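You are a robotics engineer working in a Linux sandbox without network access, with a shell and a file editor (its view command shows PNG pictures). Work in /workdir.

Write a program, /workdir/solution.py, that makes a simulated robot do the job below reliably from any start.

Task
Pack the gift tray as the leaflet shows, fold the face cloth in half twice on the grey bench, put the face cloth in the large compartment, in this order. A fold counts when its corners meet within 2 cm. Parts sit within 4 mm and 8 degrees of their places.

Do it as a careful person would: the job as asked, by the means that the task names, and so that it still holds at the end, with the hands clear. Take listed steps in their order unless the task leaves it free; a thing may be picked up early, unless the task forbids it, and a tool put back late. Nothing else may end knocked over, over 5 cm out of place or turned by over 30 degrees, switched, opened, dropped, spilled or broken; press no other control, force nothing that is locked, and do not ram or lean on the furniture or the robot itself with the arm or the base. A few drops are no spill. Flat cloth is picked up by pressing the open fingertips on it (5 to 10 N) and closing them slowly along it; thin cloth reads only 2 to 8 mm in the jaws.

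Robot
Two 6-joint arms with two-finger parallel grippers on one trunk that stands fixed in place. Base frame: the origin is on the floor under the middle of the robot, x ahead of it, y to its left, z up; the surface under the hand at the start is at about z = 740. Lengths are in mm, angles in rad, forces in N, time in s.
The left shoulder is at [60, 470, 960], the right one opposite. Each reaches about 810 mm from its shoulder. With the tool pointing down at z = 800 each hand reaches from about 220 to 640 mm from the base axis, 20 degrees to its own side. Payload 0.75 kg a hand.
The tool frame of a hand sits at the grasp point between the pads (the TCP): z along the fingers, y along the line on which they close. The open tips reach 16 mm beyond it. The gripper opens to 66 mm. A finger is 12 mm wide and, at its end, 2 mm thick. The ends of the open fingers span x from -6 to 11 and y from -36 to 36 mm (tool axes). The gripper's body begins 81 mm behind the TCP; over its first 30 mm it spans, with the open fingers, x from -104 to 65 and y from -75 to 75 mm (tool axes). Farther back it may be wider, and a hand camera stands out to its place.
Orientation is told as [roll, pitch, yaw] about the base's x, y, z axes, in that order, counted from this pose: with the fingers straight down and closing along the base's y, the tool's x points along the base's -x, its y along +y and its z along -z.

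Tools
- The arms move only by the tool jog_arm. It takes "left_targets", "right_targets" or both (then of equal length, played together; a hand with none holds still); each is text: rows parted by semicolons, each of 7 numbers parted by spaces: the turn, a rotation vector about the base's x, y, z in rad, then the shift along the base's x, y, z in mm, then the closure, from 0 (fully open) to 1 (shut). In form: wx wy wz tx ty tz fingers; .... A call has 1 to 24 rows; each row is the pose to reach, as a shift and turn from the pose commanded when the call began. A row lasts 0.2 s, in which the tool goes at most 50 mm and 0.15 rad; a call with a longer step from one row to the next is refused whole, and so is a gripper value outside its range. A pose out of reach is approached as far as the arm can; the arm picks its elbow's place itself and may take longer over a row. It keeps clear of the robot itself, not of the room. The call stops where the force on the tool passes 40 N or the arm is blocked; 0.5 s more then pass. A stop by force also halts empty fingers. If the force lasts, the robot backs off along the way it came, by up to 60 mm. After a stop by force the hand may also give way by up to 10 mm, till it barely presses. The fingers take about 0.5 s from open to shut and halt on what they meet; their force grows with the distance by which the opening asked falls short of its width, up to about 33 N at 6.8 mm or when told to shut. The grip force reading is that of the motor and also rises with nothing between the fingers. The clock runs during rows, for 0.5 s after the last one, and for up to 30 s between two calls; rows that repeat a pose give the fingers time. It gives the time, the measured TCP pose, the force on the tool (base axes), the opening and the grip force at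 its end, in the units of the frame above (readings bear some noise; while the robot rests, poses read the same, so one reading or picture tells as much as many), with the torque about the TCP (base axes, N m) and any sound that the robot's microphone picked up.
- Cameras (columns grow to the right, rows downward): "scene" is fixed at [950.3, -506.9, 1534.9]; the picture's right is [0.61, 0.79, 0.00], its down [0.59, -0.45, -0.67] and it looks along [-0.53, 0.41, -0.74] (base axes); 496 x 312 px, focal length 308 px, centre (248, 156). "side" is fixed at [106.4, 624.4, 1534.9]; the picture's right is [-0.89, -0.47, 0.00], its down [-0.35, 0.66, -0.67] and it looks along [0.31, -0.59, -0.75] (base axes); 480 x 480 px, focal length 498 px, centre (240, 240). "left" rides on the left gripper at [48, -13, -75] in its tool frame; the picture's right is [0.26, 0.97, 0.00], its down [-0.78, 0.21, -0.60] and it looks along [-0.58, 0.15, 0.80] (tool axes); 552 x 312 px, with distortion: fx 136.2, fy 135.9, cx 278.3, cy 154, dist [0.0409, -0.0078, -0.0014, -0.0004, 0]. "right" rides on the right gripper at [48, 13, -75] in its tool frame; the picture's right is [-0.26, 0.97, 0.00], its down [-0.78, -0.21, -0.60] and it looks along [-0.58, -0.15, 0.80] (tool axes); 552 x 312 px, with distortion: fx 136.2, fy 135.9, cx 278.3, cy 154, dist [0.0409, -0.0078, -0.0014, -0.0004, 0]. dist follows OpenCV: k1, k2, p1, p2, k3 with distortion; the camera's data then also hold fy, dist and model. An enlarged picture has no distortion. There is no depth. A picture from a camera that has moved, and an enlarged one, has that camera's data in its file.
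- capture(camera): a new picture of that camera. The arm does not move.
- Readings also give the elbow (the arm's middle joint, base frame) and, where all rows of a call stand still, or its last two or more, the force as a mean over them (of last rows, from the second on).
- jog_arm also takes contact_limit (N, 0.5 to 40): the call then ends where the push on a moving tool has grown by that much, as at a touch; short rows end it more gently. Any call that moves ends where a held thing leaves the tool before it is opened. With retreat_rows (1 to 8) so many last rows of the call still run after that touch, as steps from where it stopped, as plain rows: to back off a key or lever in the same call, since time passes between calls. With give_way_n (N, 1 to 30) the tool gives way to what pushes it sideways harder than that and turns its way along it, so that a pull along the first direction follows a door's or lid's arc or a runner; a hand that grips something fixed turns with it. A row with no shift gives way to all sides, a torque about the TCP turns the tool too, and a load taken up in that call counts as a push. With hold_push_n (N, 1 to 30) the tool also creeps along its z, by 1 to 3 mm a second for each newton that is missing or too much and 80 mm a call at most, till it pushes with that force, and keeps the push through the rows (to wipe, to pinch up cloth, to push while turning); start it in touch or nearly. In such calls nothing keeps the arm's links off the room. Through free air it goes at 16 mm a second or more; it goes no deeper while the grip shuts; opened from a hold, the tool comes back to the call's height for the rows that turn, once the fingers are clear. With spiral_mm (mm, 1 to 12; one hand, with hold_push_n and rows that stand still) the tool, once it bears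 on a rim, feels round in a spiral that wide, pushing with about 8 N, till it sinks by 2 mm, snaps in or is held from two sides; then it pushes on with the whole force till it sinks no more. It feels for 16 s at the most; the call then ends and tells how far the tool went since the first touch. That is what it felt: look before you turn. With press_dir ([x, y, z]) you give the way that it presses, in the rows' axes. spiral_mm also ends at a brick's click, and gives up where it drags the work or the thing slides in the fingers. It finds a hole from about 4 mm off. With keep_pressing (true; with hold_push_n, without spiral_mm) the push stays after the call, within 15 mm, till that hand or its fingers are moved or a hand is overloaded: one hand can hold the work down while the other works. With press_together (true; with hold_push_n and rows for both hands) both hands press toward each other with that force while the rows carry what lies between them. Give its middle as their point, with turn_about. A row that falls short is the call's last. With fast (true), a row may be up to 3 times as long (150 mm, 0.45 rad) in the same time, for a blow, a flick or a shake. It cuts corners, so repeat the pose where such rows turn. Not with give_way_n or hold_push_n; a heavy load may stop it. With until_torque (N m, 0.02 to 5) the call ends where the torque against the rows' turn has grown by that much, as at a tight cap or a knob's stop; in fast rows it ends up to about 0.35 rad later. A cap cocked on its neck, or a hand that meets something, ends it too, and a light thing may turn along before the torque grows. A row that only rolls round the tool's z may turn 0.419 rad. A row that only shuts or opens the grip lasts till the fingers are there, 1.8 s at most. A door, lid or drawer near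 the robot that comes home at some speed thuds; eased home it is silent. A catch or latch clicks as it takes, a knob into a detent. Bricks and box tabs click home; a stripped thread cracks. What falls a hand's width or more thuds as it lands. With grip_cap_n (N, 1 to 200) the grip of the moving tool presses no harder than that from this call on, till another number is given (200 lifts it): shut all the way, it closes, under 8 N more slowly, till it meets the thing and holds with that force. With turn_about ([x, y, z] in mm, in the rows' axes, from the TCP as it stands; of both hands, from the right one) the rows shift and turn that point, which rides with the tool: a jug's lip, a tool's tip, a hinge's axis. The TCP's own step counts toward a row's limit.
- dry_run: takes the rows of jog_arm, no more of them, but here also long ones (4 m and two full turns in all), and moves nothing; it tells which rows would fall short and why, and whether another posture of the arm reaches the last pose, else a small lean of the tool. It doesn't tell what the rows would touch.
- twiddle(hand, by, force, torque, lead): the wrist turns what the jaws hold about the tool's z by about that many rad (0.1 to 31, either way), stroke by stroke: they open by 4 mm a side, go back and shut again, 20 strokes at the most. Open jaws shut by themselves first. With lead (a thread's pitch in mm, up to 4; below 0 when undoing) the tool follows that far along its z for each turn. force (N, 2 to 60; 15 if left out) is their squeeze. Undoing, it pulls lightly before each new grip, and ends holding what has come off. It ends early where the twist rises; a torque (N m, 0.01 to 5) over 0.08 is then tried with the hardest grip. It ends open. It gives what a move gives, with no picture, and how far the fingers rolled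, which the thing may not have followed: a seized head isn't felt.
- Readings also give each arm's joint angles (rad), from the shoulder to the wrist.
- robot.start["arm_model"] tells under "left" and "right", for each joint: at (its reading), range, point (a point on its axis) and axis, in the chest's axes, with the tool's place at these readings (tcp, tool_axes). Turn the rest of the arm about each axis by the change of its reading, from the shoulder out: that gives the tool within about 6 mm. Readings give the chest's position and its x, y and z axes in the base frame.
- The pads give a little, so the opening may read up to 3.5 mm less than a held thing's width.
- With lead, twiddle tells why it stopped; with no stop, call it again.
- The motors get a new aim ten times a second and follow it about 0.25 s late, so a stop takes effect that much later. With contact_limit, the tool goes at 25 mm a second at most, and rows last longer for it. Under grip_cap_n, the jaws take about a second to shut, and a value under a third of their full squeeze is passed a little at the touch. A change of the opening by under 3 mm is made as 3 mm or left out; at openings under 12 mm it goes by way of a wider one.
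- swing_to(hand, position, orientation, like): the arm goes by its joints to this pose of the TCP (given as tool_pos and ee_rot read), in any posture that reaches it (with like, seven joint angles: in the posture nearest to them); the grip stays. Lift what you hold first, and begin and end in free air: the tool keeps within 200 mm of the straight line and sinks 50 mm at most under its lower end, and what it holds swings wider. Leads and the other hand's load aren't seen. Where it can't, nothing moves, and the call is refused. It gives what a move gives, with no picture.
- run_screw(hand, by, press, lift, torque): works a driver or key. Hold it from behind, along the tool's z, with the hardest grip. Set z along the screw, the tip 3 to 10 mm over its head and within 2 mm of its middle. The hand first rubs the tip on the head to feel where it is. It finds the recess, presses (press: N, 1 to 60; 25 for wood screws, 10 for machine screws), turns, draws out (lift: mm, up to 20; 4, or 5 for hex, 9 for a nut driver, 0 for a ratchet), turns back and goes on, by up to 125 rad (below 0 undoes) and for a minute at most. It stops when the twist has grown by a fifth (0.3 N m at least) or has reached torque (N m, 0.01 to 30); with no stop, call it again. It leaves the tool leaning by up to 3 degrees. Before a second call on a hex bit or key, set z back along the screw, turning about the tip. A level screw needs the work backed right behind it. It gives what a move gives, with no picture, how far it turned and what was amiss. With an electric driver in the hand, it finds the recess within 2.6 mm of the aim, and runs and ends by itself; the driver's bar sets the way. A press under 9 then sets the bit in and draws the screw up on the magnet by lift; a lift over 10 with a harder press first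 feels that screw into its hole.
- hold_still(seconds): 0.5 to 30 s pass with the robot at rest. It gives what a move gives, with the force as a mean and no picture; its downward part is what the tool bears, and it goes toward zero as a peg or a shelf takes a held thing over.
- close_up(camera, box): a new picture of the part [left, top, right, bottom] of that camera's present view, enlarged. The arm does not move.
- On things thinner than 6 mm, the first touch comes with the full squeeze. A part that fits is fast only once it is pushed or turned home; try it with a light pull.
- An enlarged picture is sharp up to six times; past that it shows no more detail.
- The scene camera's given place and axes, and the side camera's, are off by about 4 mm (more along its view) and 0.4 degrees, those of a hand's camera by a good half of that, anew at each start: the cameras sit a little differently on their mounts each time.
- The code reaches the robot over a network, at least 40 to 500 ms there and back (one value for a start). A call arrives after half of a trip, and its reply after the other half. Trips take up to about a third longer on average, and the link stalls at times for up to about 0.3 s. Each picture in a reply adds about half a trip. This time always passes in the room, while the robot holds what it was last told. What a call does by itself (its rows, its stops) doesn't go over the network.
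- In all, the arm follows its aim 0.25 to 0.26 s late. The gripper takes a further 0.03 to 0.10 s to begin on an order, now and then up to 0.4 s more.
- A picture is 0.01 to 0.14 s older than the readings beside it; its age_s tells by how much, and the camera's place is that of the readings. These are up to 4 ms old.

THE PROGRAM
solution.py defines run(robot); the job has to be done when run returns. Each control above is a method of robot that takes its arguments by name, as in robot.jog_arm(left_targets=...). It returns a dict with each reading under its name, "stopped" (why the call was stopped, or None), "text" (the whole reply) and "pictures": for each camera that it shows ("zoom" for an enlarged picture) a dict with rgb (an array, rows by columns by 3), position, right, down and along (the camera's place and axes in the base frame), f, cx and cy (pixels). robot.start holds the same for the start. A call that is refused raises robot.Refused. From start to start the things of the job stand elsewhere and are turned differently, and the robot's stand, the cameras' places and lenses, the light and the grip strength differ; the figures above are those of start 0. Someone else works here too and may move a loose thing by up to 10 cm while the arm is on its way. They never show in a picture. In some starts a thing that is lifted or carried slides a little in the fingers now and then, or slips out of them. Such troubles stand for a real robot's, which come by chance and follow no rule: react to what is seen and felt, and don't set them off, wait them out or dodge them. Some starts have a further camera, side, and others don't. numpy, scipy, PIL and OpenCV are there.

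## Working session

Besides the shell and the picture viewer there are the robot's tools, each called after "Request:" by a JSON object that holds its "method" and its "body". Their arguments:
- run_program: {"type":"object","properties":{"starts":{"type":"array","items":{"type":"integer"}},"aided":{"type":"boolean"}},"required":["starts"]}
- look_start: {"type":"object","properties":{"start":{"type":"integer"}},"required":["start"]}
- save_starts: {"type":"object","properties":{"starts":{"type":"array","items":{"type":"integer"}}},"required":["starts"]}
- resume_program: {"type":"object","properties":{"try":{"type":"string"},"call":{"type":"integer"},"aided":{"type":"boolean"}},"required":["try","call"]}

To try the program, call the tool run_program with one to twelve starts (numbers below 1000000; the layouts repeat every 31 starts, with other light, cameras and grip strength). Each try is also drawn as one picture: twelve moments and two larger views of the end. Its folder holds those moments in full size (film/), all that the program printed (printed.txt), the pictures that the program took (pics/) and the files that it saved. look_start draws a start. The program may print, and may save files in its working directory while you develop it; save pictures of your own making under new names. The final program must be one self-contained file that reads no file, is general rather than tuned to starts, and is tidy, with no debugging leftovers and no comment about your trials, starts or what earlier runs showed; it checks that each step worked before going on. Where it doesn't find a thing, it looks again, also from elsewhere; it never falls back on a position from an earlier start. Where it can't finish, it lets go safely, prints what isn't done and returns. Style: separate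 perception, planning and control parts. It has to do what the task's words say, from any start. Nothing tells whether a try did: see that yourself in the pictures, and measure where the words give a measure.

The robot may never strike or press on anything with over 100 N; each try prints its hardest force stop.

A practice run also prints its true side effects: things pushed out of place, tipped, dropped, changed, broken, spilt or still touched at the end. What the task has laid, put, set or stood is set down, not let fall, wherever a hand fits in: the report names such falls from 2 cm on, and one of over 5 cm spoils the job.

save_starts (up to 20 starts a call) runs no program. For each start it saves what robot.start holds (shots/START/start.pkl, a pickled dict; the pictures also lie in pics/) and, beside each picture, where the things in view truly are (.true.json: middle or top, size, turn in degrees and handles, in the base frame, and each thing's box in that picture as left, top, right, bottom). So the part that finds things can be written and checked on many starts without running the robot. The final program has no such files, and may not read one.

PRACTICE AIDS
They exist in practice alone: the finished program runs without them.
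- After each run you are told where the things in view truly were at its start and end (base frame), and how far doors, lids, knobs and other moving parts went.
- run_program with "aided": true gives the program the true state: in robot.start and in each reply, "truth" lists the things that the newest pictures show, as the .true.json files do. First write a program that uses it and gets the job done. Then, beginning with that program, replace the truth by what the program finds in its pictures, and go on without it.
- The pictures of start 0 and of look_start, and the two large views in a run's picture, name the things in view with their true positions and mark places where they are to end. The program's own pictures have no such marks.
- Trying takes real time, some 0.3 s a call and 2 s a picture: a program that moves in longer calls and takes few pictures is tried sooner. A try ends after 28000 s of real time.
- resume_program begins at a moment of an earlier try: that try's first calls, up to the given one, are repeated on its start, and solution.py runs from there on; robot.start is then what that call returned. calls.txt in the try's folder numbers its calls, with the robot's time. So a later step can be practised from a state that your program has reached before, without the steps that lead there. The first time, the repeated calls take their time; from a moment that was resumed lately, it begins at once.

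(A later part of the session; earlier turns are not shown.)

```bash
cd /workdir && cat tools/mk.sh tools/mkx.sh tools/state.py tools/mont.py exp/p2.py exp/dbg.py exp/res.py; for f in exp/c?.py; do echo "== $f"; cat $f; done; cat an/lib.py an/cv1.py
```

```text
#!/bin/sh
cd /workdir; cat src/*.py exp/dbg.py exp/spy2.py "$@" > solution.py; python3 -m py_compile solution.py
#!/bin/sh
cd /workdir; cat src/*.py exp/dbg.py exp/spy2.py exp/_state.py exp/res.py "$@" > solution.py; python3 -m py_compile solution.py
#!/usr/bin/env python3
"""state.py run...: embeds the start data and arm corrections of runs"""
import sys,pickle,re,numpy as np,os
def plain(v):
    if isinstance(v,dict): return {k:plain(x) for k,x in v.items()}
    if isinstance(v,(np.ndarray,list,tuple)): return [plain(x) for x in v]
    return v.item() if isinstance(v,np.generic) else v
out={}
for r in sys.argv[1:]:
    s=pickle.load(open(f'/workdir/runs/{r}/start.pkl','rb'))
    for p in s['pictures'].values(): p['rgb']=p['rgb'].shape
    s={k:v for k,v in s.items() if k not in('text','truth')}
    off={}
    for l in open(f'/workdir/runs/{r}/out.txt'):
        m=re.match(r'(left|right) \[(.*?)\] \[(.*?)\]',l)
        if m: off[m[1]]=([float(x) for x in m[2].split()],[float(x) for x in m[3].split()])
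    out[r]=(plain(s),off)
open('/workdir/exp/_state.py','w').write('\nSTATES=%r\n'%out)
#!/usr/bin/env python3
"""mont.py cols height files... -> tmp/m.png"""
import sys, os
from PIL import Image, ImageDraw
cols, h = int(sys.argv[1]), int(sys.argv[2]); fs=sys.argv[3:]
ims=[]
for f in fs:
    i=Image.open(f).convert('RGB'); i=i.resize((int(i.width*h/i.height),h),Image.LANCZOS)
    d=ImageDraw.Draw(i); n=os.path.basename(f)[:-4]; d.rectangle([0,0,6*len(n)+4,11],fill=(0,0,0)); d.text((2,0),n,fill=(255,255,0)); ims.append(i)
rows=[ims[k:k+cols] for k in range(0,len(ims),cols)]
W=Image.new('RGB',(max(sum(i.width for i in r) for r in rows),h*len(rows)))
for k,r in enumerate(rows):
    x=0
    for i in r: W.paste(i,(x,k*h)); x+=i.width
W.save('/workdir/tmp/m.png')
def run(robot):
    sys.stdout=open('out.txt','w')
    b=Spy(robot); pickle.dump(robot.start,open('start.pkl','wb'))
    try:
        cell=Cell(b); cell.calibrate_cameras(); cell.survey_tray(); w=cell.world
        try: Packer(cell).run()
        except Trouble as e: print('TROUBLE',e)
        cell.rest(cell.left,cell.right); print('PACKED at call',b.n)
        for h in HANDS: print(h,np.degrees(cell.world.part((h,'joints'))),cell.world.part((h,'mount'))[:3])
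        def keep(v,name): pickle.dump((v.rgb.round().clip(0,255).astype(np.uint8),w.camera(v),v.focal,v.centre,v.truth),open('v%03d_%s.pkl'%(b.n,name),'wb')); return v
        views=[keep(cell.eyes.look(n),n+'_rest') for n in HANDS]
        plan=Plan((200,-450),(800,450),6.0); c=plan.places[covered_bench(w,views,plan,['purple'])].mean(axis=0); print('heap',c)
        for h in (cell.right,cell.left):
            cell.travel(h,viewpoint(h.arm,c,240),66); keep(cell.eyes.look(h.name,np.r_[c,BENCH]+ring(190,0)),h.name+'_near'); cell.rest(h)
        print('END at call',b.n)
        pickle.dump((w.belief.mean,w.belief.spread,{(k if not isinstance(k,Thing) else k.shape.name):v for k,v in w.belief.blocks.items()},w.place_of(cell.tray)),open('belief.pkl','wb'))
        print('tray',w.place_of(cell.tray)[:3,3],yaw_of(w.place_of(cell.tray)))
    except Exception:
        import traceback; traceback.print_exc(file=sys.stdout)
    pickle.dump(FITS,open('fits.pkl','wb')); b.done()


# ---- experiment helpers
import sys, time, pickle
from PIL import Image
np.set_printoptions(precision=2, suppress=True, linewidth=200)
D = np.radians
class Spy:
    """wraps robot: logs calls, keeps truth"""
    def __init__(s, robot):
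        s.r = robot; s.start = robot.start; s.Refused = robot.Refused; s.n = 0; s.truth = robot.start.get('truth'); s.log = []; s.t = robot.start.get('t', 0); s.t0 = time.time(); s.last = robot.start
    def __getattr__(s, name):
        def f(**k):
            r = getattr(s.r, name)(**k); s.n += 1
            if r.get('truth'): s.truth = r['truth']
            if 't' in r: s.t = r['t']
            if 'left_tool_pos' in r: s.last = r
            s.log.append((s.n, name, k, {a: b for a, b in r.items() if a != 'pictures'}))
            if r.get('stopped'): print('STOP', s.n, r['stopped'])
            for l in r.get('text','').split('\n'):
                if 'out of reach' in l or 'short' in l or 'sound' in l: print('NOTE', s.n, l[:200])
            return r
        return f
    def thing(s, name, k=0): return [x for x in s.truth if x['name'] == name][k]
    def zoom(s, cam, P, radius, name):
        c = s.start['pictures'][cam]
        d = np.array(P) - c['position']; z = d @ c['along']
        u = c['cx'] + c['f'] * (d @ c['right']) / z; v = c['cy'] + c['f'] * (d @ c['down']) / z; r = c['f'] * radius / z
        H, W = c['rgb'].shape[:2]
        p = s.close_up(camera=cam, box=[float(x) for x in (max(0, u - r), max(0, v - r), min(W, u + r), min(H, v + r))])['pictures']['zoom']
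        Image.fromarray(p['rgb']).save('z%03d_%s.png' % (s.n, name))
    def done(s):
        pickle.dump(s.log, open('log.pkl', 'wb')); print('real %.0f sim %.0f' % (time.time() - s.t0, s.t)); sys.stdout.flush()
class FakeWorld:
    def __init__(s, start, model):
        s.arms = {h: Arm(model[h], np.array([0, 0, 960.])) for h in HANDS}; s.joints = {}; s.openings = {}
    def joint_offsets(s, h): return np.zeros(6)
    def tool(s, h): return s.arms[h].tool_at(s.joints[h])
def resumed(robot,name):
    sys.stdout=open('out.txt','w')
    b=Spy(robot); now=robot.start; s,off=STATES[name]
    for p in s['pictures'].values(): p['rgb']=np.zeros(p['rgb'],np.uint8); 
    for p in s['pictures'].values():
        for k in('position','right','down','along'): p[k]=np.array(p[k])
    b.start=s; cell=Cell(b); w=cell.world
    for h in HANDS:
        w.belief.mean[w.belief.blocks[h,'joints']]=np.radians(off[h][0]); w.belief.mean[w.belief.blocks[h,'mount'][:3]]=off[h][1]
    r=b.hold_still(seconds=0.5)
    for h in cell.motion.hands.values(): h.read(r); h.gap=66. if h.opening>64 else 0. if h.opening<15 else h.opening
    return b,cell
class X:
    def __init__(s,robot,name):
        s.b,s.cell=resumed(robot,name); s.m=s.cell.motion; s.L,s.R=s.cell.left,s.cell.right; s.w=s.cell.world
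    def cor(s,tag=''):
        c=s.b.thing('face cloth'); C=np.array(c['own_corners']); l=s.b.last
        print('%-9s n%d t%.0f'%(tag,s.b.n,s.b.t),C.astype(int).tolist(),c['lies_open'],c['top_z'],*[ '| %s %s o%.1f Fz%.0f'%(h.name[0],h.pose.round(1)[:3],h.opening,l[h.name+'_wrist_force'][2]) for h in (s.L,s.R) if h.pose[2]<1000 or h.opening<30]); sys.stdout.flush(); return C
    def shot(s,name,P=(420,0,780),r=230,cams=('scene','side')):
        for c in cams:
            if c in s.b.start['pictures']: s.b.zoom(c,P,r,name+'_'+c[:2])
    def eye(s,h,name):
        v=s.cell.eyes.look(h.name); Image.fromarray(v.rgb.clip(0,255).astype(np.uint8)).save('z%03d_%s.png'%(s.b.n,name))
        pickle.dump((v.rgb.astype(np.uint8),s.w.camera(v),v.focal,v.centre,v.truth),open('v%03d_%s.pkl'%(s.b.n,name),'wb')); return v
    def pinch(s,h,p,gap=44,depth=6,rows=8,tag='pinch',hover=25):
        m=s.m; p=p.copy(); p[2]=BENCH+hover
        s.cell.travel(h,raised(p,40),gap); m.follow({h:[p]},step=20); m.settle({h:p},2,2)
        q=p.copy(); q[2]=BENCH-depth
        m.follow({h:[q]},step=8,press=True); s.cor(tag+' dn'); print('   lateral',(h.pose-q))
        m.set_jaws({h:0},rows=rows); m.set_jaws({h:0}); return s.cor(tag)
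def guarded(f):
    def run(robot):
        x=X(robot,STATE)
        try: f(x,x.m,x.L,x.R,x.cell)
        except Exception:
            import traceback; traceback.print_exc(file=sys.stdout)
        x.b.done()
    return run
STATE='010_start15'
def reachable(h,p,d=None):
    p=p.copy(); d=heading(h.arm.bearing(p)) if d is None else d
    while h.arm.stretch(p)>REACH and norm(p[4:])<1: p[4:]+=0.02*d
    return p
== exp/c1.py
def run(robot):
    x=X(robot,'010_start15'); m,L,R,cell=x.m,x.L,x.R,x.cell
    try:
        C=x.cor('start'); x.eye(L,'L0'); x.eye(R,'R0')
        a=angle_of(C[3]-C[2]); d2=a+D(45); d3=a+np.pi-D(45)
        # drag by the heap
        mid=(C[2,:2]+C[3,:2])/2; n=heading(a+np.pi/2); P=mid+75*n
        p=turned_near(make_pose(P,BENCH+12,a-np.pi/2+np.pi/2-np.pi/2),L.arm); p=best_pose(L.arm,P,BENCH+12,[a-np.pi/2,a+np.pi/2],900)[0]; print(p)
        cell.travel(L,raised(p,70),66); x.eye(L,'Lheap'); m.follow({L:[p]},step=15); x.cor('heap'); m.set_jaws({L:0},rows=3); m.set_jaws({L:0}); x.cor('heap')
        q=raised(p,6); q[:2]+=np.array([440,15])-mid; q[3]+=D(70)-a
        m.follow({L:[q]},step=12); x.cor('dragged'); m.set_jaws({L:60},rows=3); m.follow({L:[raised(L.pose,90)]},step=20); C=x.cor('free'); cell.rest(L); x.shot('dragged'); x.eye(L,'L1')
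        a=angle_of(C[3]-C[2]); d2=a+D(45); d3=a+np.pi-D(45)
        x.pinch(R,make_pose(C[2,:2]+28*heading(d2),0,wrap(d2-np.pi)))
        p=R.pose; p[2]=765; p[4:]=0.5*heading(a); m.follow({R:[p]}); C=x.cor('leanR')
        x.pinch(L,make_pose(C[3,:2]+28*heading(d3),0,wrap(d3-np.pi)))
        x.shot('pinched')
    except Exception:
        import traceback; traceback.print_exc(file=sys.stdout)
    x.b.done()
== exp/c2.py
def run(robot):
    x=X(robot,'010_start15'); m,L,R,cell=x.m,x.L,x.R,x.cell
    try:
        C=x.cor('start'); y0=20
        for h,dz in((L,14),(R,20)): h.pressing=frame([0,0,-dz])@h.command()
        def both(x,z,half,lean=.3,lx=0): return {L:[make_pose([x,y0+half],z,D(45),[lx,-lean])],R:[make_pose([x,y0-half],z,D(-45),[lx,lean])]}
        m.follow(both(420,900,110),step=25); x.cor('up')
        m.follow(both(430,1070,122,lx=.2),step=25); m.wait(1); x.cor('hang'); x.shot('hang',(430,20,930),cams=['side']); x.eye(L,'Lh')
        m.follow(both(430,1070,132,lx=.2),step=25); x.cor('wider'); x.shot('wide',(430,20,930),cams=['side'])
        m.follow(both(470,1040,130,lx=.2),step=20); x.cor('low')
        m.follow(both(420,990,130,lx=.2),step=15); x.cor('lay'); 
        m.follow(both(330,930,130,lx=.2),step=15); x.cor('lay'); 
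        m.follow(both(260,860,130,lx=.2),step=15); C=x.cor('lay'); x.shot('lay',(380,20,800),cams=['side']); x.eye(L,'Llay'); x.eye(R,'Rlay')
        xe=(C[0,0]+C[1,0])/2-20
        m.follow(both(xe-110,865,130,lx=.1),step=15); x.cor('over'); 
        m.follow(both(xe-40,815,130),step=15); x.cor('over'); x.shot('over',(380,20,800),cams=['side']);x.eye(L,'Lover')
        m.follow(both(xe,757,130),step=10); x.cor('down'); x.shot('down',(380,20,760),cams=['side'])
        m.set_jaws({L:30,R:30},rows=5); x.cor('open')
        m.follow({h:[raised(h.pose,80)] for h in (L,R)},step=15); x.cor('free'); cell.rest(L,R); x.shot('end',(380,20,760),cams=['side']); x.eye(L,'Lend'); x.cor('end')
    except Exception:
        import traceback; traceback.print_exc(file=sys.stdout)
    x.b.done()
== exp/c3.py
@guarded
def run(x,m,L,R,cell):
    C=x.cor('start')
    A=(C[0,:2]+C[3,:2])/2; B=(C[1,:2]+C[2,:2])/2; u=unit(A-B); n=np.array([-u[1],u[0]]); yaw=angle_of(u)-np.pi/2
    P=A+45*n-14*u
    x.pinch(L,make_pose(P,0,yaw),gap=48,depth=6)
    M=(A+B)/2+45*n; r=norm(A-B)/2-16
    def arc(t,r=r): return reachable(L,make_pose(M+r*np.cos(t)*u,BENCH+16+r*.9*np.sin(t),yaw),-u)
    m.follow({L:[arc(t) for t in(.3,.6,.9,1.2,1.57)]},step=15); x.cor('top')
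    m.follow({L:[arc(t) for t in(1.9,2.2,2.5)]},step=15); x.cor('over'); x.shot('over',(*M,780),170,cams=['side'])
    m.follow({L:[arc(t) for t in(2.8,3.05)]},step=15); x.cor('down'); x.shot('down',(*M,780),170,cams=['side']); x.eye(L,'down')
    m.set_jaws({L:30},rows=5); x.cor('open')
    m.follow({L:[raised(L.pose,60)]},step=12); x.cor('free'); x.eye(L,'free'); cell.rest(L); x.shot('end',(*M,760),170); x.cor('end')
== exp/c4.py
@guarded
def run(x,m,L,R,cell):
    cell.rest(L); C=x.cor('start'); M=(335,-60,760)
    xc=C[:,0].mean()-45
    p=make_pose((xc,C[:,1].min()-22),BENCH+1,D(90))
    cell.travel(R,raised(p,40),50); m.follow({R:[p]},step=10); m.settle({R:p},1.5,1); x.cor('fence')
    for y in(-135,-120,-105,-92):
        p[1]=y; m.follow({R:[p]},step=5); x.cor('push')
    x.shot('push',M,130,cams=['scene'])
    p[1]-=15; m.follow({R:[p,raised(p,50)]},step=12); C=x.cor('pushed'); x.shot('pushed',M,130,cams=['scene'])
    P=np.array([C[:,0].mean()-42,C[:,1].mean()+18])
    x.pinch(R,make_pose(P,0,0.),gap=62,depth=4,hover=35); x.shot('pinch',M,130,cams=['scene'])
    p=R.pose; q=p.copy(); q[1]+=30; q[2]=BENCH+90; r=p.copy(); r[1]+=40; r[2]=BENCH+185
    m.follow({R:[q,r]},step=15); x.cor('hang'); x.shot('hang',(350,-60,850),170,cams=['scene'])
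    m.follow({R:[make_pose((490,-290),BENCH+185,0)]},step=25); x.cor('above')
    m.follow({R:[make_pose((490,-295),BENCH+125,0),make_pose((490,-355),BENCH+85,0),make_pose((490,-400),BENCH+22,0)]},step=12); x.cor('laid'); x.shot('laid',(480,-350,760),170,cams=['scene'])
    m.set_jaws({R:45},rows=6); x.cor('open')
    m.follow({R:[raised(R.pose,70)]},step=12); x.cor('free'); x.eye(R,'free'); cell.rest(R); x.shot('end',(480,-350,760),170,cams=['scene']); x.cor('end')
== exp/c5.py
@guarded
def run(x,m,L,R,cell):
    C=x.cor('start')
    A=(C[0,:2]+C[3,:2])/2; B=(C[1,:2]+C[2,:2])/2; u=unit(A-B); n=np.array([-u[1],u[0]]); yaw=angle_of(u)-np.pi/2
    P=A+40*n-8*u
    x.pinch(L,make_pose(P,0,yaw,-0.12*u),gap=40,depth=4); S=L.pose
    m.follow({L:[make_pose(S[:2]-12*u,BENCH+60,yaw)]},step=12); C=x.cor('lift')
    B=(C[1,:2]+C[2,:2])/2; E=B+40*n+38*u; M=(S[:2]+E)/2
    def at(P,z): return reachable(L,make_pose(P,BENCH+z,yaw),-u)
    m.follow({L:[at(M+55*u,100),at(M,112),at(E+45*u,90)]},step=15); x.cor('top'); x.shot('top',(*M,780),150,cams=['side'])
    m.follow({L:[at(E+12*u,55),at(E,26)]},step=10); x.cor('down'); x.shot('down',(*M,780),150,cams=['side'])
    m.set_jaws({L:30},rows=5); x.cor('open')
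    m.follow({L:[raised(L.pose,60)]},step=12); x.cor('free'); cell.rest(L); x.shot('end',(*M,760),150,cams=['side']); C=x.cor('end')
    M=(*M,760)
    P=C[:,:2].mean(axis=0)+32*n+10*u
    x.pinch(R,make_pose(P,0,yaw,0.3*u),gap=46,depth=0,hover=40); x.shot('pinch',M,130,cams=['side'])
    p=R.pose; q=p.copy(); q[1]+=30; q[2]=BENCH+90; r=p.copy(); r[1]+=40; r[2]=BENCH+175
    m.follow({R:[q,r]},step=15); x.cor('hang'); x.shot('hang',(350,-60,850),170,cams=['side'])
    m.follow({R:[make_pose((500,-280),BENCH+175,0,(0,.3))]},step=25); x.cor('above')
    m.follow({R:[make_pose((500,-285),BENCH+125,0,(0,.3)),make_pose((500,-345),BENCH+85,0,(0,.3)),make_pose((500,-395),BENCH+14,0,(0,.3))]},step=12); x.cor('laid'); x.shot('laid',(480,-350,760),150,cams=['side'])
    m.set_jaws({R:45},rows=6); x.cor('open')
    m.follow({R:[drawn_back(R.pose,70)]},step=12); x.cor('free'); cell.rest(R); x.shot('end',(480,-350,760),150,cams=['side']); x.cor('end')
import glob,pickle,sys,json
exec(''.join(open('/workdir/src/'+f).read() for f in('a_geometry.py','b_models.py','c_perception.py')))
sys.path.insert(0,'/workdir/an')
from truth import things as truth_of
from scipy.optimize import least_squares
np.set_printoptions(precision=2,suppress=True,linewidth=200)
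def undist(p,k=1.0):
    if p.get('dist') is None: return p
    K=np.array([[p['f'],0,p['cx']-.5],[0,p['fy'],p['cy']-.5],[0,0,1]]); K2=K.copy(); K2[1,1]=K2[0,0]; K2[:2]*=k
    m=cv2.initUndistortRectifyMap(K,np.array(p['dist']),None,K2,(int(552*k),int(312*k)),cv2.CV_32FC1)
    return {**p,'rgb':cv2.remap(p['rgb'],*m,cv2.INTER_CUBIC),'f':K2[0,0],'cx':K2[0,2]+.5,'cy':K2[1,2]+.5,'dist':None}
def draw(w,view,ths,mean=None,k=2,reach=.5):
    im=cv2.resize((255*(view.rgb/255).clip(0,1)**.7).astype(np.uint8),None,fx=k,fy=k,interpolation=cv2.INTER_CUBIC)
    for P,u,n,o,*_ in w.edges(view,ths,w.belief.mean if mean is None else mean,reach):
        for a,b in zip(u,o): cv2.circle(im,(int((a[0]*k+k/2-.5)*8),int((a[1]*k+k/2-.5)*8)),9,(0,255,0) if abs(b)<1 else (255,255,0) if abs(b)<1.5 else (255,0,0),-1,cv2.LINE_AA,3)
    return im
def save(ims,cols,f='/workdir/tmp/m.png'):
    h=max(i.shape[0] for i in ims); w=max(i.shape[1] for i in ims); ims=[np.pad(i,((0,h-i.shape[0]),(0,w-i.shape[1]),(0,0))) for i in ims]; ims+=[ims[0]*0]*(-len(ims)%cols)
    cv2.imwrite(f,np.vstack([np.hstack(ims[i:i+cols]) for i in range(0,len(ims),cols)])[...,::-1])
from PIL import Image
_logs={}
def runlog(run):
    if run not in _logs: _logs[run]=pickle.load(open(f'/workdir/runs/{run}/log.pkl','rb'))
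    return _logs[run]
def load(run,n):
    ns=[x[0] for x in runlog(run) if x[1]=='close_up']
    f=sorted(glob.glob(f'/workdir/runs/{run}/pics/*_zoom.png'))[ns.index(n)]; j=json.load(open(f[:-4]+'.json')); j['rgb']=np.array(Image.open(f).convert('RGB')); return j
def fits(run): return pickle.load(open(f'/workdir/runs/{run}/fits.pkl','rb'))
def vload(f):
    rgb,cam,focal,centre,truth=pickle.load(open(f,'rb'))
    v=View.__new__(View); pic=dict(rgb=rgb,f=focal,cx=centre[0]+.5,cy=centre[1]+.5,position=cam[:3,3],right=cam[:3,0],down=cam[:3,1],along=cam[:3,2])
    g=cv2.GaussianBlur; v.__init__('x',pic); v.rgb=rgb.astype(np.float32); v.log=np.log(v.rgb+12); v.cam=cam
    c=[x for x in truth or [] if x['name']=='face cloth']; v.C=np.array(c[0]['own_corners']) if c else None; return v
from lib import *
ims=[]
for run in sys.argv[1:]:
    fs=sorted(glob.glob(f'/workdir/runs/{run}/v*_near.pkl'))
    for f in fs:
        v=vload(f); c=v.C.mean(0)
        plan=Plan(c[:2]-190,c[:2]+190,1.0)
        im=np.nan_to_num(plan.drawn(v,v.cam,v.rgb,743)); im=(255*(im/255).clip(0,1)**.7).astype(np.uint8)
        m=plan.drawn(v,v.cam,v.coloured(['purple']),743)>.5
        cv2.drawContours(im,cv2.findContours(m.astype(np.uint8),0,1)[0],-1,(255,255,0),1)
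        for k,p in enumerate(v.C): cv2.circle(im,tuple(int(a) for a in p[:2]-plan.low),3,(255,0,0) if k>1 else (0,255,0),1)
        ims.append(np.ascontiguousarray(im.transpose(1,0,2)[::-1,::-1]))
        ims.append(cv2.resize(v.rgb.astype(np.uint8),(380,217)))
save(ims,4)
```

```bash
cd /workdir && ls runs && ls runs/018_start14 && cat runs/018_start14/printed.txt | tail -30; ls shots/0 shots/0/pics; cat shots/0/pics/000_scene.true.json | head -100
```

```text
003_start3
004_start0
005_start15
005_start37
005_start4
006_start15
006_start4
006_start5
007_start15
008_start15
009_start25
009_start7
010_start15
010_start4
011_start15
012_start15
013_start15
014_start15
015_start15
016_start15
017_start15
018_start1
018_start11
018_start14
018_start23
belief.pkl
calls.txt
f001_001.jpg
f002_002.jpg
f009_003.jpg
f011_004.jpg
f021_005.jpg
f025_006.jpg
f029_007.jpg
f035_008.jpg
f037_009.jpg
f043_010.jpg
f046_011.jpg
f050_012.jpg
f054_013.jpg
f060_014.jpg
f062_015.jpg
f062_016.jpg
f066_017.jpg
f066_018.jpg
f069_019.jpg
f069_020.jpg
f072_021.jpg
f072_022.jpg
f074_023.jpg
f074_024.jpg
f079_025.jpg
f084_026.jpg
f086_027.jpg
f089_028.jpg
f091_029.jpg
f096_030.jpg
f101_031.jpg
f106_032.jpg
f109_033.jpg
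f112_034.jpg
f118_035.jpg
f121_036.jpg
f127_037.jpg
f130_038.jpg
f134_039.jpg
f138_040.jpg
f145_041.jpg
f147_042.jpg
f147_043.jpg
f151_044.jpg
f151_045.jpg
f154_046.jpg
f154_047.jpg
f160_048.jpg
f160_049.jpg
f165_050.jpg
f169_051.jpg
f176_052.jpg
f180_053.jpg
f185_054.jpg
f188_055.jpg
f192_056.jpg
f194_057.jpg
f201_058.jpg
f203_059.jpg
f203_060.jpg
f207_061.jpg
f207_062.jpg
f213_063.jpg
f218_064.jpg
f222_065.jpg
f224_066.jpg
f230_067.jpg
f232_068.jpg
f238_069.jpg
f241_070.jpg
f245_071.jpg
f251_072.jpg
f253_073.jpg
f253_074.jpg
f257_075.jpg
f257_076.jpg
f260_077.jpg
f260_078.jpg
f263_079.jpg
f263_080.jpg
f266_081.jpg
f266_082.jpg
f272_083.jpg
f277_084.jpg
f280_085.jpg
f282_086.jpg
f287_087.jpg
f289_088.jpg
f294_089.jpg
f297_090.jpg
f301_091.jpg
f305_092.jpg
f310_093.jpg
f312_094.jpg
f312_095.jpg
f316_096.jpg
f316_097.jpg
f321_098.jpg
film
film.png
fits.pkl
log.pkl
out.txt
pics
printed.txt
solution.py
start.pkl
v323_left_rest.pkl
v324_right_rest.pkl
v326_right_near.pkl
v329_left_near.pkl
shots/0:
pics
start.pkl

shots/0/pics:
000_left.json
000_left.png
000_left.true.json
000_right.json
000_right.png
000_right.true.json
000_scene.json
000_scene.png
000_scene.true.json
000_side.json
000_side.png
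000_side.true.json
{"time_s": 0.0, "things": [{"name": "soap dish", "centre": [383.0, 130.0, 749.0], "size": [102.0, 58.0, 18.0], "yaw": 165.0, "tilt": 0, "foot_top_z": [740.0, 758.0], "box": [279, 120, 305, 143]}, {"name": "slatted rack", "centre": [374.0, 367.0, 751.0], "size": [88.0, 48.0, 23.0], "yaw": 25.0, "tilt": 0, "foot_top_z": [740.0, 763.0], "box": [321, 97, 346, 114]}, {"name": "guest soap", "centre": [594.0, 172.0, 751.0], "size": [66.0, 44.0, 22.0], "yaw": 94.0, "tilt": 0, "foot_top_z": [740.0, 762.0], "box": [332, 149, 354, 169]}, {"name": "tea light", "centre": [515.0, 264.0, 752.0], "size": [38.0, 38.0, 24.0], "yaw": -93.0, "tilt": 0, "foot_top_z": [740.0, 764.0], "box": [337, 129, 349, 141]}, {"name": "tea light", "centre": [345.0, 278.0, 752.0], "size": [38.0, 38.0, 24.0], "yaw": 81.0, "tilt": 0, "foot_top_z": [740.0, 764.0], "box": [307, 104, 318, 115]}, {"name": "face cloth", "centre": [447.0, -53.0, 761.0], "corners": [[407.0, -193.0, 743.0], [461.0, -181.0, 747.0], [554.0, -18.0, 744.0], [417.0, 51.0, 762.0]], "top_z": 797.0, "own_corners": [[482.0, 15.0, 743.0], [397.0, -36.0, 743.0], [407.0, -193.0, 743.0], [554.0, -18.0, 744.0]], "lies_open": 0.35, "box": [224, 141, 294, 187]}, {"name": "grey bench", "top": [682.0, -52.0, 740.0], "size": [1240.0, 790.0], "yaw": -90.0}, {"name": "large compartment", "top": [527.0, -352.0, 744.0], "size": [212.0, 182.0], "yaw": -90.0}, {"name": "gift tray", "centre": [477.0, -352.0, 754.0], "size": [220.0, 290.0, 28.0], "yaw": -90.0, "tilt": 0, "foot_top_z": [740.0, 768.0], "box": [135, 166, 253, 282]}]}
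```

View /workdir/start0/pics/000_scene.png

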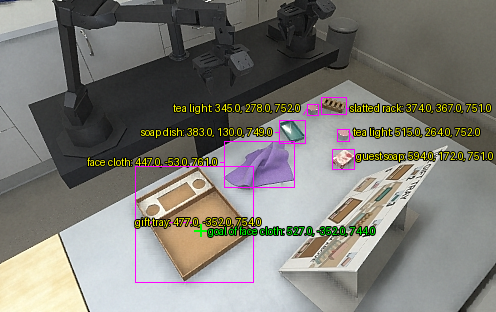

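```bash
cd /workdir/an && python3 cv1.py 018_start14 018_start11 018_start1 018_start23 && cat ../exp/spy2.py && cat ../runs/018_start14/out.txt | tail -12
```

```text
_look=Eyes.look
def _spy_look(self,camera,points=None,margin=12):
    v=_look(self,camera,points,margin); v.n=self.robot.n; v.truth=self.robot.truth; return v
Eyes.look=_spy_look
def _draw(w,view,ths,mean,k=2):
    im=cv2.resize((255*(view.rgb/255).clip(0,1)**.7).astype(np.uint8),None,fx=k,fy=k,interpolation=cv2.INTER_CUBIC)
    for P,u,n,o,*_ in w.edges(view,ths,mean,.5):
        for a,b in zip(u,o): cv2.circle(im,(int((a[0]*k+k/2-.5)*8),int((a[1]*k+k/2-.5)*8)),9,(0,255,0) if abs(b)<1 else (255,255,0) if abs(b)<1.5 else (255,0,0),-1,cv2.LINE_AA,3)
    return im
_fit=World.fit; _cnt=[0]; FITS=[]
def _spy_fit(self,view,things,reaches,guess=None):
    m,S,q=_fit(self,view,things,reaches,guess); c=m-self.belief.mean; _cnt[0]+=1
    txt=''
    for t in things:
        if t.shape is FINGERS or not view.truth: continue
        own=t.base@nudge(self.part(t,m)); P=self.arms[t.holder].tool_at(self.joints[t.holder]+self.joint_offsets(t.holder,m))@own if t.holder else own
        cen=apply(P,np.array([0,0,t.shape.size[2]/2])); tr=[np.array(x['centre']) for x in view.truth if x['name']==t.shape.name]
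        if tr: txt+=' err %s'%(cen-min(tr,key=lambda x:norm(x-cen))).round(1)
    print('   fit n%d %s %s q=%s surprise %.0f%s'%(view.n,view.camera,[t.shape.name[-5:] for t in things],np.round(q,2),c@np.linalg.solve(self.belief.spread,c),txt)); sys.stdout.flush()
    Image.fromarray(_draw(self,view,things,m)).save('f%03d_%03d.jpg'%(view.n,_cnt[0]),quality=88)
    FITS.append((view.n,view.camera,view.focal,view.centre,[(t.shape.name,T,t.holder) for t,T in zip(things,self.to_camera(view,things,m))],self.edges(view,things,m,1),q))
    return m,S,q
World.fit=_spy_fit
  line [ 0.26  0.03 -1.75 -0.   -0.02 -0.01]
  in [-0.02 -0.56 -3.02 -0.01 -0.03 -0.01]
  end [-0.02 -0.56 -3.02 -0.01 -0.03 -0.01]
   fit n321 right ['light', ' tray'] q=[0.9  0.96] surprise 2 err [3.  4.4 2.1] err [4.4 4.6 0.1]
seated [1.43 0.38 1.9 ] [-0.05 -1.13  0.19]
PACKED at call 322
left [ 0.63  0.3   0.24 -1.47 -0.81  1.92] [-0.14  1.7   4.55]
right [ 0.95 -0.19 -0.23 -0.17 -1.4   3.79] [-2.49  0.19  0.28]
heap [555.63  53.15]
END at call 330
tray [ 471.36 -296.38  740.14] 0.010184358151450867
real 562 sim 400
```

View /workdir/tmp/m.png

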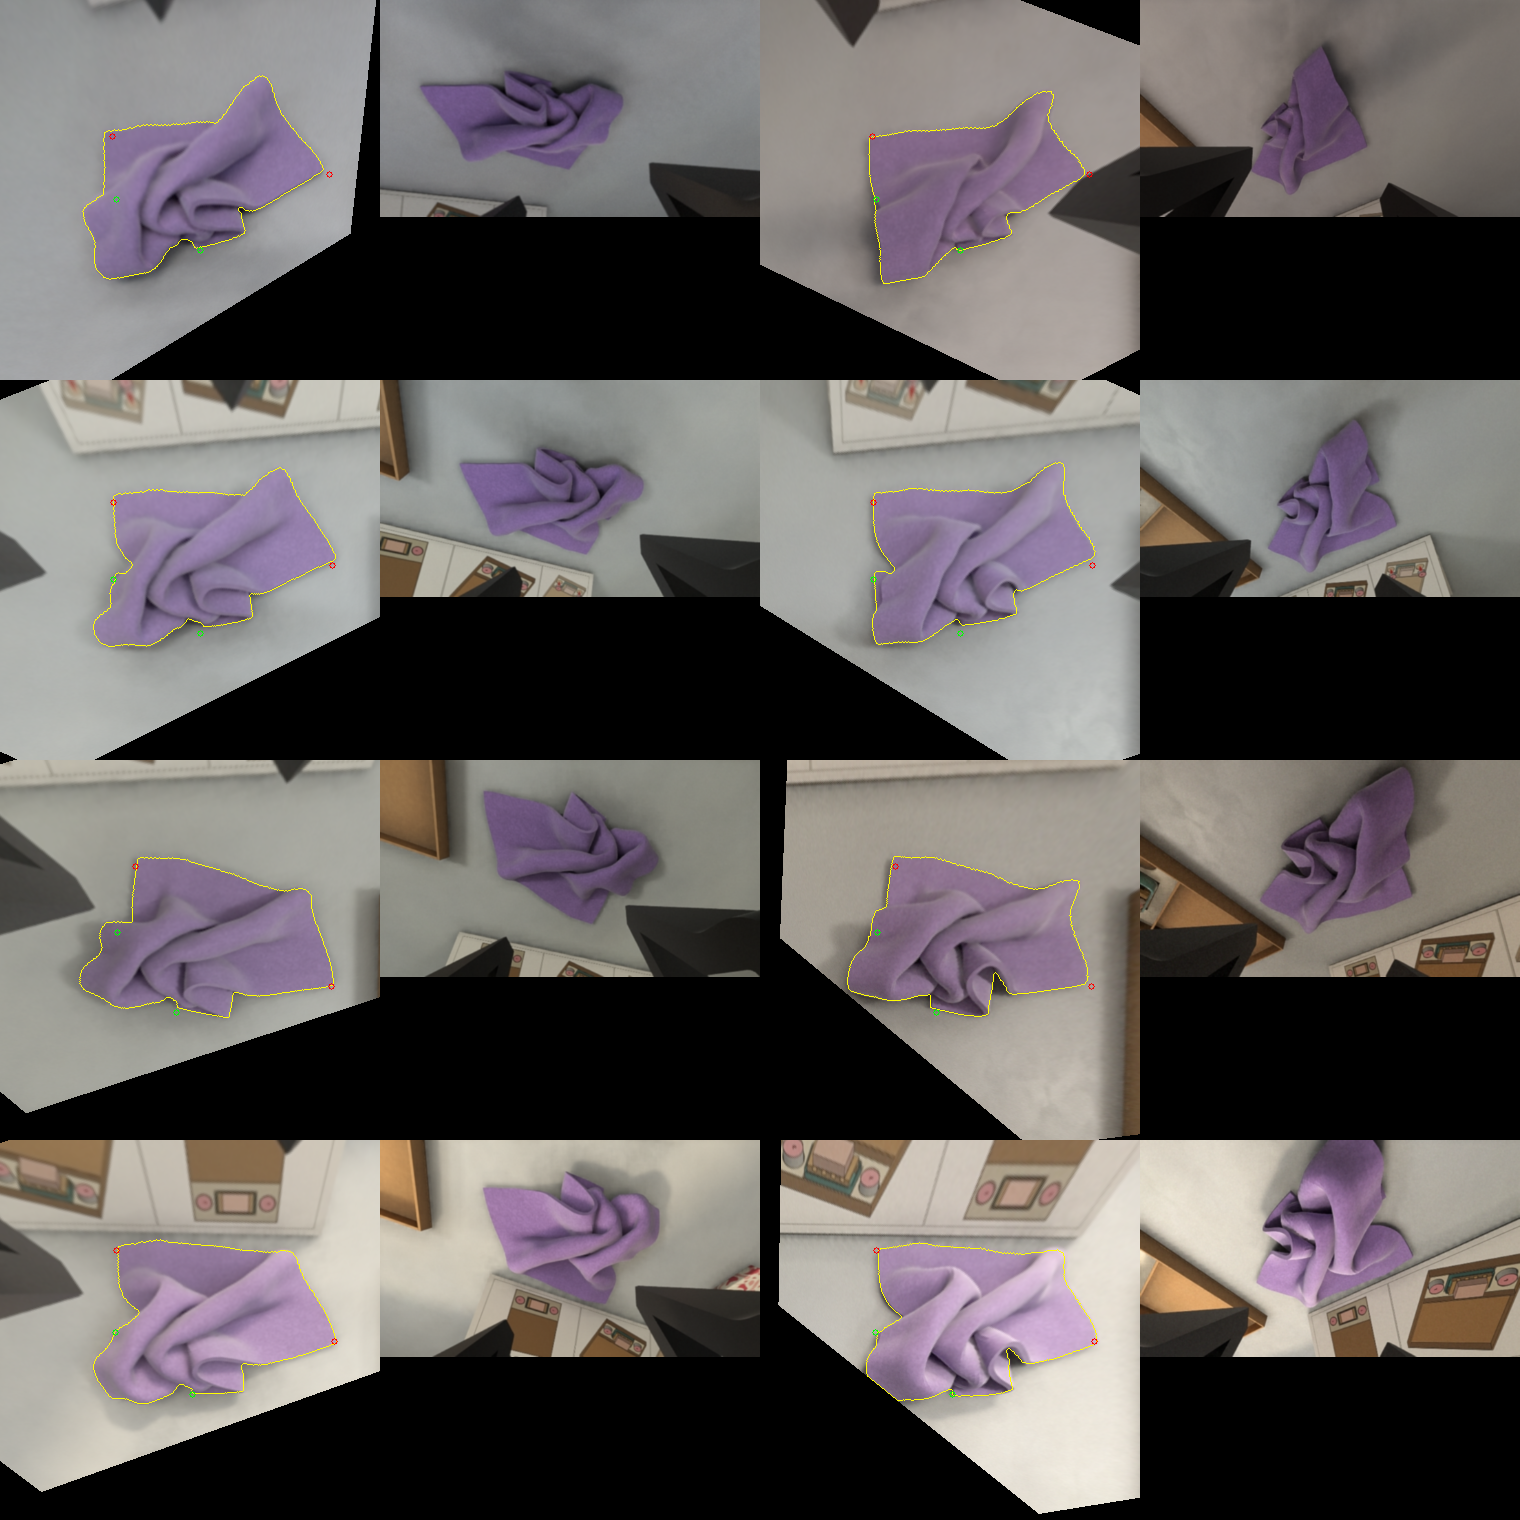

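```bash
cd /workdir && for r in 011 012 013 017; do echo == $r; cat runs/${r}_start15/out.txt | cut -c1-230; done; ls runs/012_start15 runs/017_start15
```

```text
== 011
start     n1 t292 [[435, 53, 749], [376, -32, 743], [452, -169, 743], [499, 48, 745]] 0.33 798.0
[402.2  -44.62 752.    -0.21   0.24  -0.05]
heap      n6 t298 [[431, 54, 753], [379, -36, 743], [450, -171, 743], [498, 48, 744]] 0.32 788.0 | l [403.4 -48.3 762.8] o65.9 Fz8
heap      n8 t306 [[420, 39, 755], [377, -54, 743], [449, -180, 743], [501, 48, 744]] 0.34 787.0 | l [405.5 -49.7 761.9] o11.8 Fz6
dragged   n9 t308 [[396, 116, 753], [341, 30, 743], [387, -108, 743], [485, 106, 745]] 0.34 787.0 | l [368.2  29.8 760.7] o11.5 Fz5
free      n11 t311 [[398, 148, 749], [346, 57, 743], [380, -85, 743], [497, 119, 745]] 0.36 793.0 | l [363.6  36.  832.2] o59.4 Fz-4
pinch dn  n18 t320 [[398, 148, 749], [346, 57, 743], [382, -82, 743], [497, 119, 745]] 0.36 793.0 | r [373.8 -54.6 742.6] o45.4 Fz12
   lateral [ 1.1   3.35  8.6  -0.    0.01  0.01]
pinch     n20 t324 [[398, 148, 749], [345, 58, 743], [378, -79, 755], [498, 119, 745]] 0.36 795.0 | r [376.2 -52.4 743.2] o3.1 Fz13
leanR     n21 t325 [[399, 147, 749], [344, 59, 743], [370, -88, 748], [498, 119, 745]] 0.37 794.0 | r [368.4 -58.2 745.2] o2.5 Fz-2
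pinch dn  n24 t331 [[399, 147, 748], [344, 59, 743], [371, -90, 749], [498, 118, 747]] 0.37 794.0 | l [472.7 109.2 740.5] o42.2 Fz11 | r [368.4 -59.6 745.9] o2.5 Fz-2
   lateral [ 1.76 -2.45  6.53  0.01  0.   -0.02]
pinch     n26 t339 [[403, 143, 746], [344, 59, 743], [377, -90, 752], [492, 123, 747]] 0.34 794.0 | l [473.8 108.8 740.3] o4.2 Fz10 | r [367.9 -60.2 746. ] o2.5 Fz-2
real 111 sim 339
== 012
start     n1 t340 [[403, 143, 746], [344, 59, 743], [377, -90, 752], [492, 123, 747]] 0.34 794.0 | l [474.  108.6 740.8] o4.2 Fz11 | r [368.1 -59.9 747. ] o2.5 Fz-1
up        n2 t342 [[432, 90, 753], [385, -27, 743], [445, -107, 932], [424, 153, 892]] 0.26 937.0 | l [413.8 133.4 894.2] o4.2 Fz-1 | r [422.5 -91.1 924.4] o2.5 Fz-2
hang      n4 t346 [[458, 171, 856], [412, -92, 839], [449, -109, 1077], [441, 158, 1071]] 0.19 1085.0 | l [ 430.7  138.5 1071.9] o4.2 Fz-4 | r [ 427.5  -94.8 1064.9] o2.5 Fz-4
wider     n7 t347 [[441, 168, 851], [416, -101, 843], [443, -109, 1082], [438, 161, 1070]] 0.19 1083.0 | l [ 424.5  141.3 1069.8] o4.2 Fz3 | r [ 425.2 -103.  1069.5] o3.1 Fz5
low       n9 t349 [[501, 168, 830], [475, -100, 820], [481, -107, 1053], [479, 166, 1046]] 0.18 1059.0 | l [ 465.8  147.  1045.8] o4.2 Fz-3 | r [ 465.4 -106.3 1046.5] o2.7 Fz-4
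lay       n10 t351 [[445, 167, 769], [415, -101, 761], [435, -108, 992], [433, 168, 988]] 0.17 1000.0 | l [420.  148.4 986.8] o4.2 Fz-1 | r [ 420.2 -107.6  988.1] o2.5 Fz1
lay       n11 t353 [[387, 168, 743], [387, -105, 743], [348, -110, 942], [346, 169, 940]] 0.28 952.0 | l [332.4 148.4 938.9] o4.2 Fz0 | r [ 332.  -109.9  940.3] o2.5 Fz-0
lay       n12 t355 [[385, 169, 744], [386, -105, 743], [282, -108, 869], [279, 171, 868]] 0.5 881.0 | l [265.6 149.9 867.5] o4.4 Fz3 | r [ 265.4 -107.9  867.8] o2.5 Fz4
over      n16 t357 [[384, 169, 744], [386, -105, 743], [272, -109, 863], [270, 169, 865]] 0.54 879.0 | l [254.8 149.  864.4] o4.2 Fz-1 | r [ 255.  -109.2  864. ] o2.5 Fz-0
over      n17 t359 [[384, 169, 744], [386, -105, 743], [340, -109, 810], [339, 168, 812]] 0.49 829.0 | l [324.  148.5 812.5] o4.2 Fz0 | r [ 323.3 -110.1  812. ] o2.5 Fz1
down      n20 t361 [[384, 169, 744], [386, -105, 743], [382, -108, 754], [380, 169, 755]] 0.47 772.0 | l [365.  149.8 755.5] o4.2 Fz2 | r [ 364.5 -109.   755.2] o2.5 Fz3
open      n22 t364 [[377, 160, 744], [395, -111, 743], [406, -108, 749], [373, 154, 758]] 0.49 776.0 | l [357.3 134.  758. ] o6.7 Fz-0 | r [ 378.1 -129.1  747.8] o6.9 Fz2
free      n23 t366 [[377, 161, 743], [395, -111, 743], [406, -108, 749], [381, 160, 749]] 0.49 764.0 | l [369.9 173.9 823. ] o29.8 Fz-5 | r [ 371.9 -136.5  821.2] o29.8 Fz-5
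end       n27 t371 [[377, 161, 743], [395, -111, 743], [406, -108, 749], [381, 160, 749]] 0.49 764.0 | l [ 301.   248.5 1028. ] o29.8 Fz-3 | r [ 299.1 -289.2 1027.1] o29.8 Fz1
real 87 sim 371
== 013
start     n1 t372 [[377, 161, 743], [395, -111, 743], [406, -108, 749], [381, 160, 749]] 0.49 764.0 | l [ 301.2  248.3 1029.3] o29.8 Fz-3 | r [ 299.1 -289.2 1027.1] o29.8 Fz1
pinch dn  n6 t379 [[380, 156, 743], [395, -111, 743], [406, -108, 749], [387, 154, 750]] 0.49 762.0 | l [339.8 138.8 742.9] o47.7 Fz9 | r [ 298.2 -290.8 1027. ] o29.8 Fz-0
   lateral [ 4.59 -4.19  8.94  0.01  0.01 -0.02]
pinch     n8 t382 [[373, 158, 751], [395, -104, 743], [407, -101, 749], [388, 151, 772]] 0.48 773.0 | l [341.  136.3 743.4] o7.1 Fz9 | r [ 298.2 -290.8 1027. ] o29.8 Fz-0
lift      n11 t385 [[371, 141, 819], [396, -100, 743], [407, -97, 749], [389, 125, 840]] 0.44 840.0 | l [337.2 120.4 811.4] o6.7 Fz-0 | r [ 298.2 -290.8 1027.3] o29.8 Fz0
top       n13 t387 [[381, 39, 871], [395, -100, 743], [407, -97, 749], [397, 11, 891]] 0.29 892.0 | l [343.8  21.5 862.2] o6.5 Fz-1 | r [ 297.5 -291.4 1026.6] o29.8 Fz-1
over      n15 t391 [[334, 29, 771], [395, -100, 743], [407, -97, 749], [347, 15, 790]] 0.32 811.0 | l [295.6  13.4 765.1] o6.5 Fz2 | r [ 297.4 -291.5 1027.2] o29.8 Fz-0
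open      n17 t394 [[338, 25, 768], [396, -99, 743], [407, -96, 749], [344, 18, 787]] 0.32 812.0 | l [295.3  15.2 761.5] o29.8 Fz3 | r [ 297.4 -291.5 1027.2] o29.8 Fz-0
free      n18 t395 [[311, -59, 761], [396, -99, 743], [407, -96, 749], [295, -96, 759]] 0.35 787.0 | l [297.6   7.9 838.9] o30.0 Fz2 | r [ 297.4 -291.5 1027.2] o29.8 Fz-0
end       n20 t398 [[311, -59, 761], [396, -99, 743], [407, -96, 749], [295, -96, 759]] 0.35 786.0 | r [ 297.3 -291.6 1027.8] o29.8 Fz-0
real 57 sim 398
== 017
start     n1 t372 [[377, 161, 743], [395, -111, 743], [406, -108, 749], [381, 160, 749]] 0.49 764.0 | l [ 301.2  248.3 1029.3] o29.8 Fz-3 | r [ 299.1 -289.2 1027.1] o29.8 Fz1
pinch dn  n4 t377 [[375, 159, 744], [395, -111, 743], [406, -108, 749], [380, 159, 754]] 0.5 763.0 | l [339.5 149.3 741.2] o39.7 Fz22 | r [ 298.  -290.2 1026.4] o29.8 Fz1
   lateral [-0.22 -0.07  5.21  0.    0.   -0.  ]
pinch     n6 t382 [[372, 161, 746], [397, -105, 743], [408, -100, 749], [369, 161, 772]] 0.48 772.0 | l [341.2 144.1 742.7] o4.6 Fz17 | r [ 298.2 -290.8 1027. ] o29.8 Fz-0
lift      n7 t383 [[376, 141, 798], [397, -105, 743], [408, -100, 749], [381, 129, 819]] 0.46 819.0 | l [341.1 133.5 794.7] o4.4 Fz-5 | r [ 298.2 -290.8 1027. ] o29.8 Fz-1
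top       n8 t387 [[385, -12, 841], [397, -105, 743], [408, -100, 749], [390, -35, 857]] 0.28 857.0 | l [353.7 -23.4 831.6] o4.4 Fz-1 | r [ 297.8 -291.1 1026.6] o29.8 Fz-0
down      n10 t389 [[388, -56, 779], [396, -105, 743], [408, -100, 749], [395, -75, 794]] 0.27 794.0 | l [359.2 -66.5 765.4] o4.4 Fz2 | r [ 297.5 -291.4 1026.6] o29.8 Fz-0
open      n12 t391 [[387, -54, 776], [396, -104, 743], [408, -99, 749], [404, -93, 780]] 0.27 791.0 | l [360.1 -68.7 766.2] o29.8 Fz3 | r [ 297.4 -291.5 1027.2] o29.8 Fz-1
free      n13 t393 [[398, -84, 762], [396, -104, 743], [408, -99, 748], [408, -103, 753]] 0.27 780.0 | l [358.5 -64.1 812.6] o29.8 Fz-4 | r [ 297.4 -291.5 1027.2] o29.8 Fz-0
end       n15 t396 [[398, -84, 762], [396, -104, 743], [408, -99, 748], [408, -103, 753]] 0.27 782.0 | l [ 305.9  245.5 1040.1] o29.8 Fz2 | r [ 297.4 -291.5 1027.2] o29.8 Fz-0
pinch dn  n19 t402 [[394, -82, 765], [396, -104, 743], [408, -99, 750], [406, -103, 756]] 0.27 781.0 | l [ 305.1  246.8 1040.4] o29.8 Fz0 | r [369.5 -87.2 748.3] o45.4 Fz13
   lateral [-0.34  2.88  8.28  0.    0.    0.01]
pinch     n21 t407 [[391, -82, 768], [392, -95, 753], [403, -100, 767], [399, -97, 778]] 0.25 779.0 | l [ 304.7  247.1 1040.1] o29.8 Fz1 | r [369.2 -84.1 747.7] o9.7 Fz12
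hang      n23 t410 [[390, -41, 928], [391, -54, 914], [403, -58, 929], [399, -54, 939]] 0.12 939.0 | l [ 304.3  247.6 1040.7] o29.8 Fz-0 | r [368.8 -43.6 909.3] o8.8 Fz-5
above     n25 t414 [[522, -277, 943], [522, -289, 929], [533, -295, 944], [530, -291, 954]] 0.12 954.0 | l [ 304.3  247.6 1040.7] o29.8 Fz-0 | r [ 500.3 -279.8  923.4] o8.8 Fz-2
laid      n26 t418 [[524, -388, 778], [524, -402, 763], [535, -408, 777], [531, -404, 789]] 0.22 789.0 | l [ 303.9  248.  1040.7] o29.8 Fz0 | r [ 501.9 -393.   757.4] o8.6 Fz6
open      n28 t421 [[530, -389, 766], [518, -407, 747], [532, -413, 749], [531, -415, 756]] 0.23 786.0 | l [ 304.3  248.5 1040.7] o29.8 Fz0 | r [ 502.3 -392.5  757.2] o44.7 Fz-0
free      n29 t423 [[530, -395, 765], [516, -412, 748], [532, -417, 750], [532, -418, 756]] 0.24 787.0 | l [ 304.3  248.6 1041. ] o29.8 Fz-0 | r [ 499.9 -417.6  817.9] o44.7 Fz-5
end       n31 t426 [[530, -395, 765], [516, -412, 748], [532, -417, 750], [532, -418, 756]] 0.24 787.0 | l [ 304.6  248.8 1041.1] o29.8 Fz1
real 176 sim 426
runs/012_start15:
calls.txt
film
film.png
log.pkl
out.txt
pics
printed.txt
solution.py
v006_Lh.pkl
v014_Llay.pkl
v015_Rlay.pkl
v019_Lover.pkl
v027_Lend.pkl
z005_hang_si.png
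z006_Lh.png
z008_wide_si.png
z013_lay_si.png
z014_Llay.png
z015_Rlay.png
z018_over_si.png
z019_Lover.png
z021_down_si.png
z026_end_si.png
z027_Lend.png

runs/017_start15:
calls.txt
film
film.png
log.pkl
out.txt
pics
printed.txt
solution.py
z009_top_si.png
z011_down_si.png
z015_end_si.png
z022_pinch_si.png
z024_hang_si.png
z027_laid_si.png
z031_end_si.png
```

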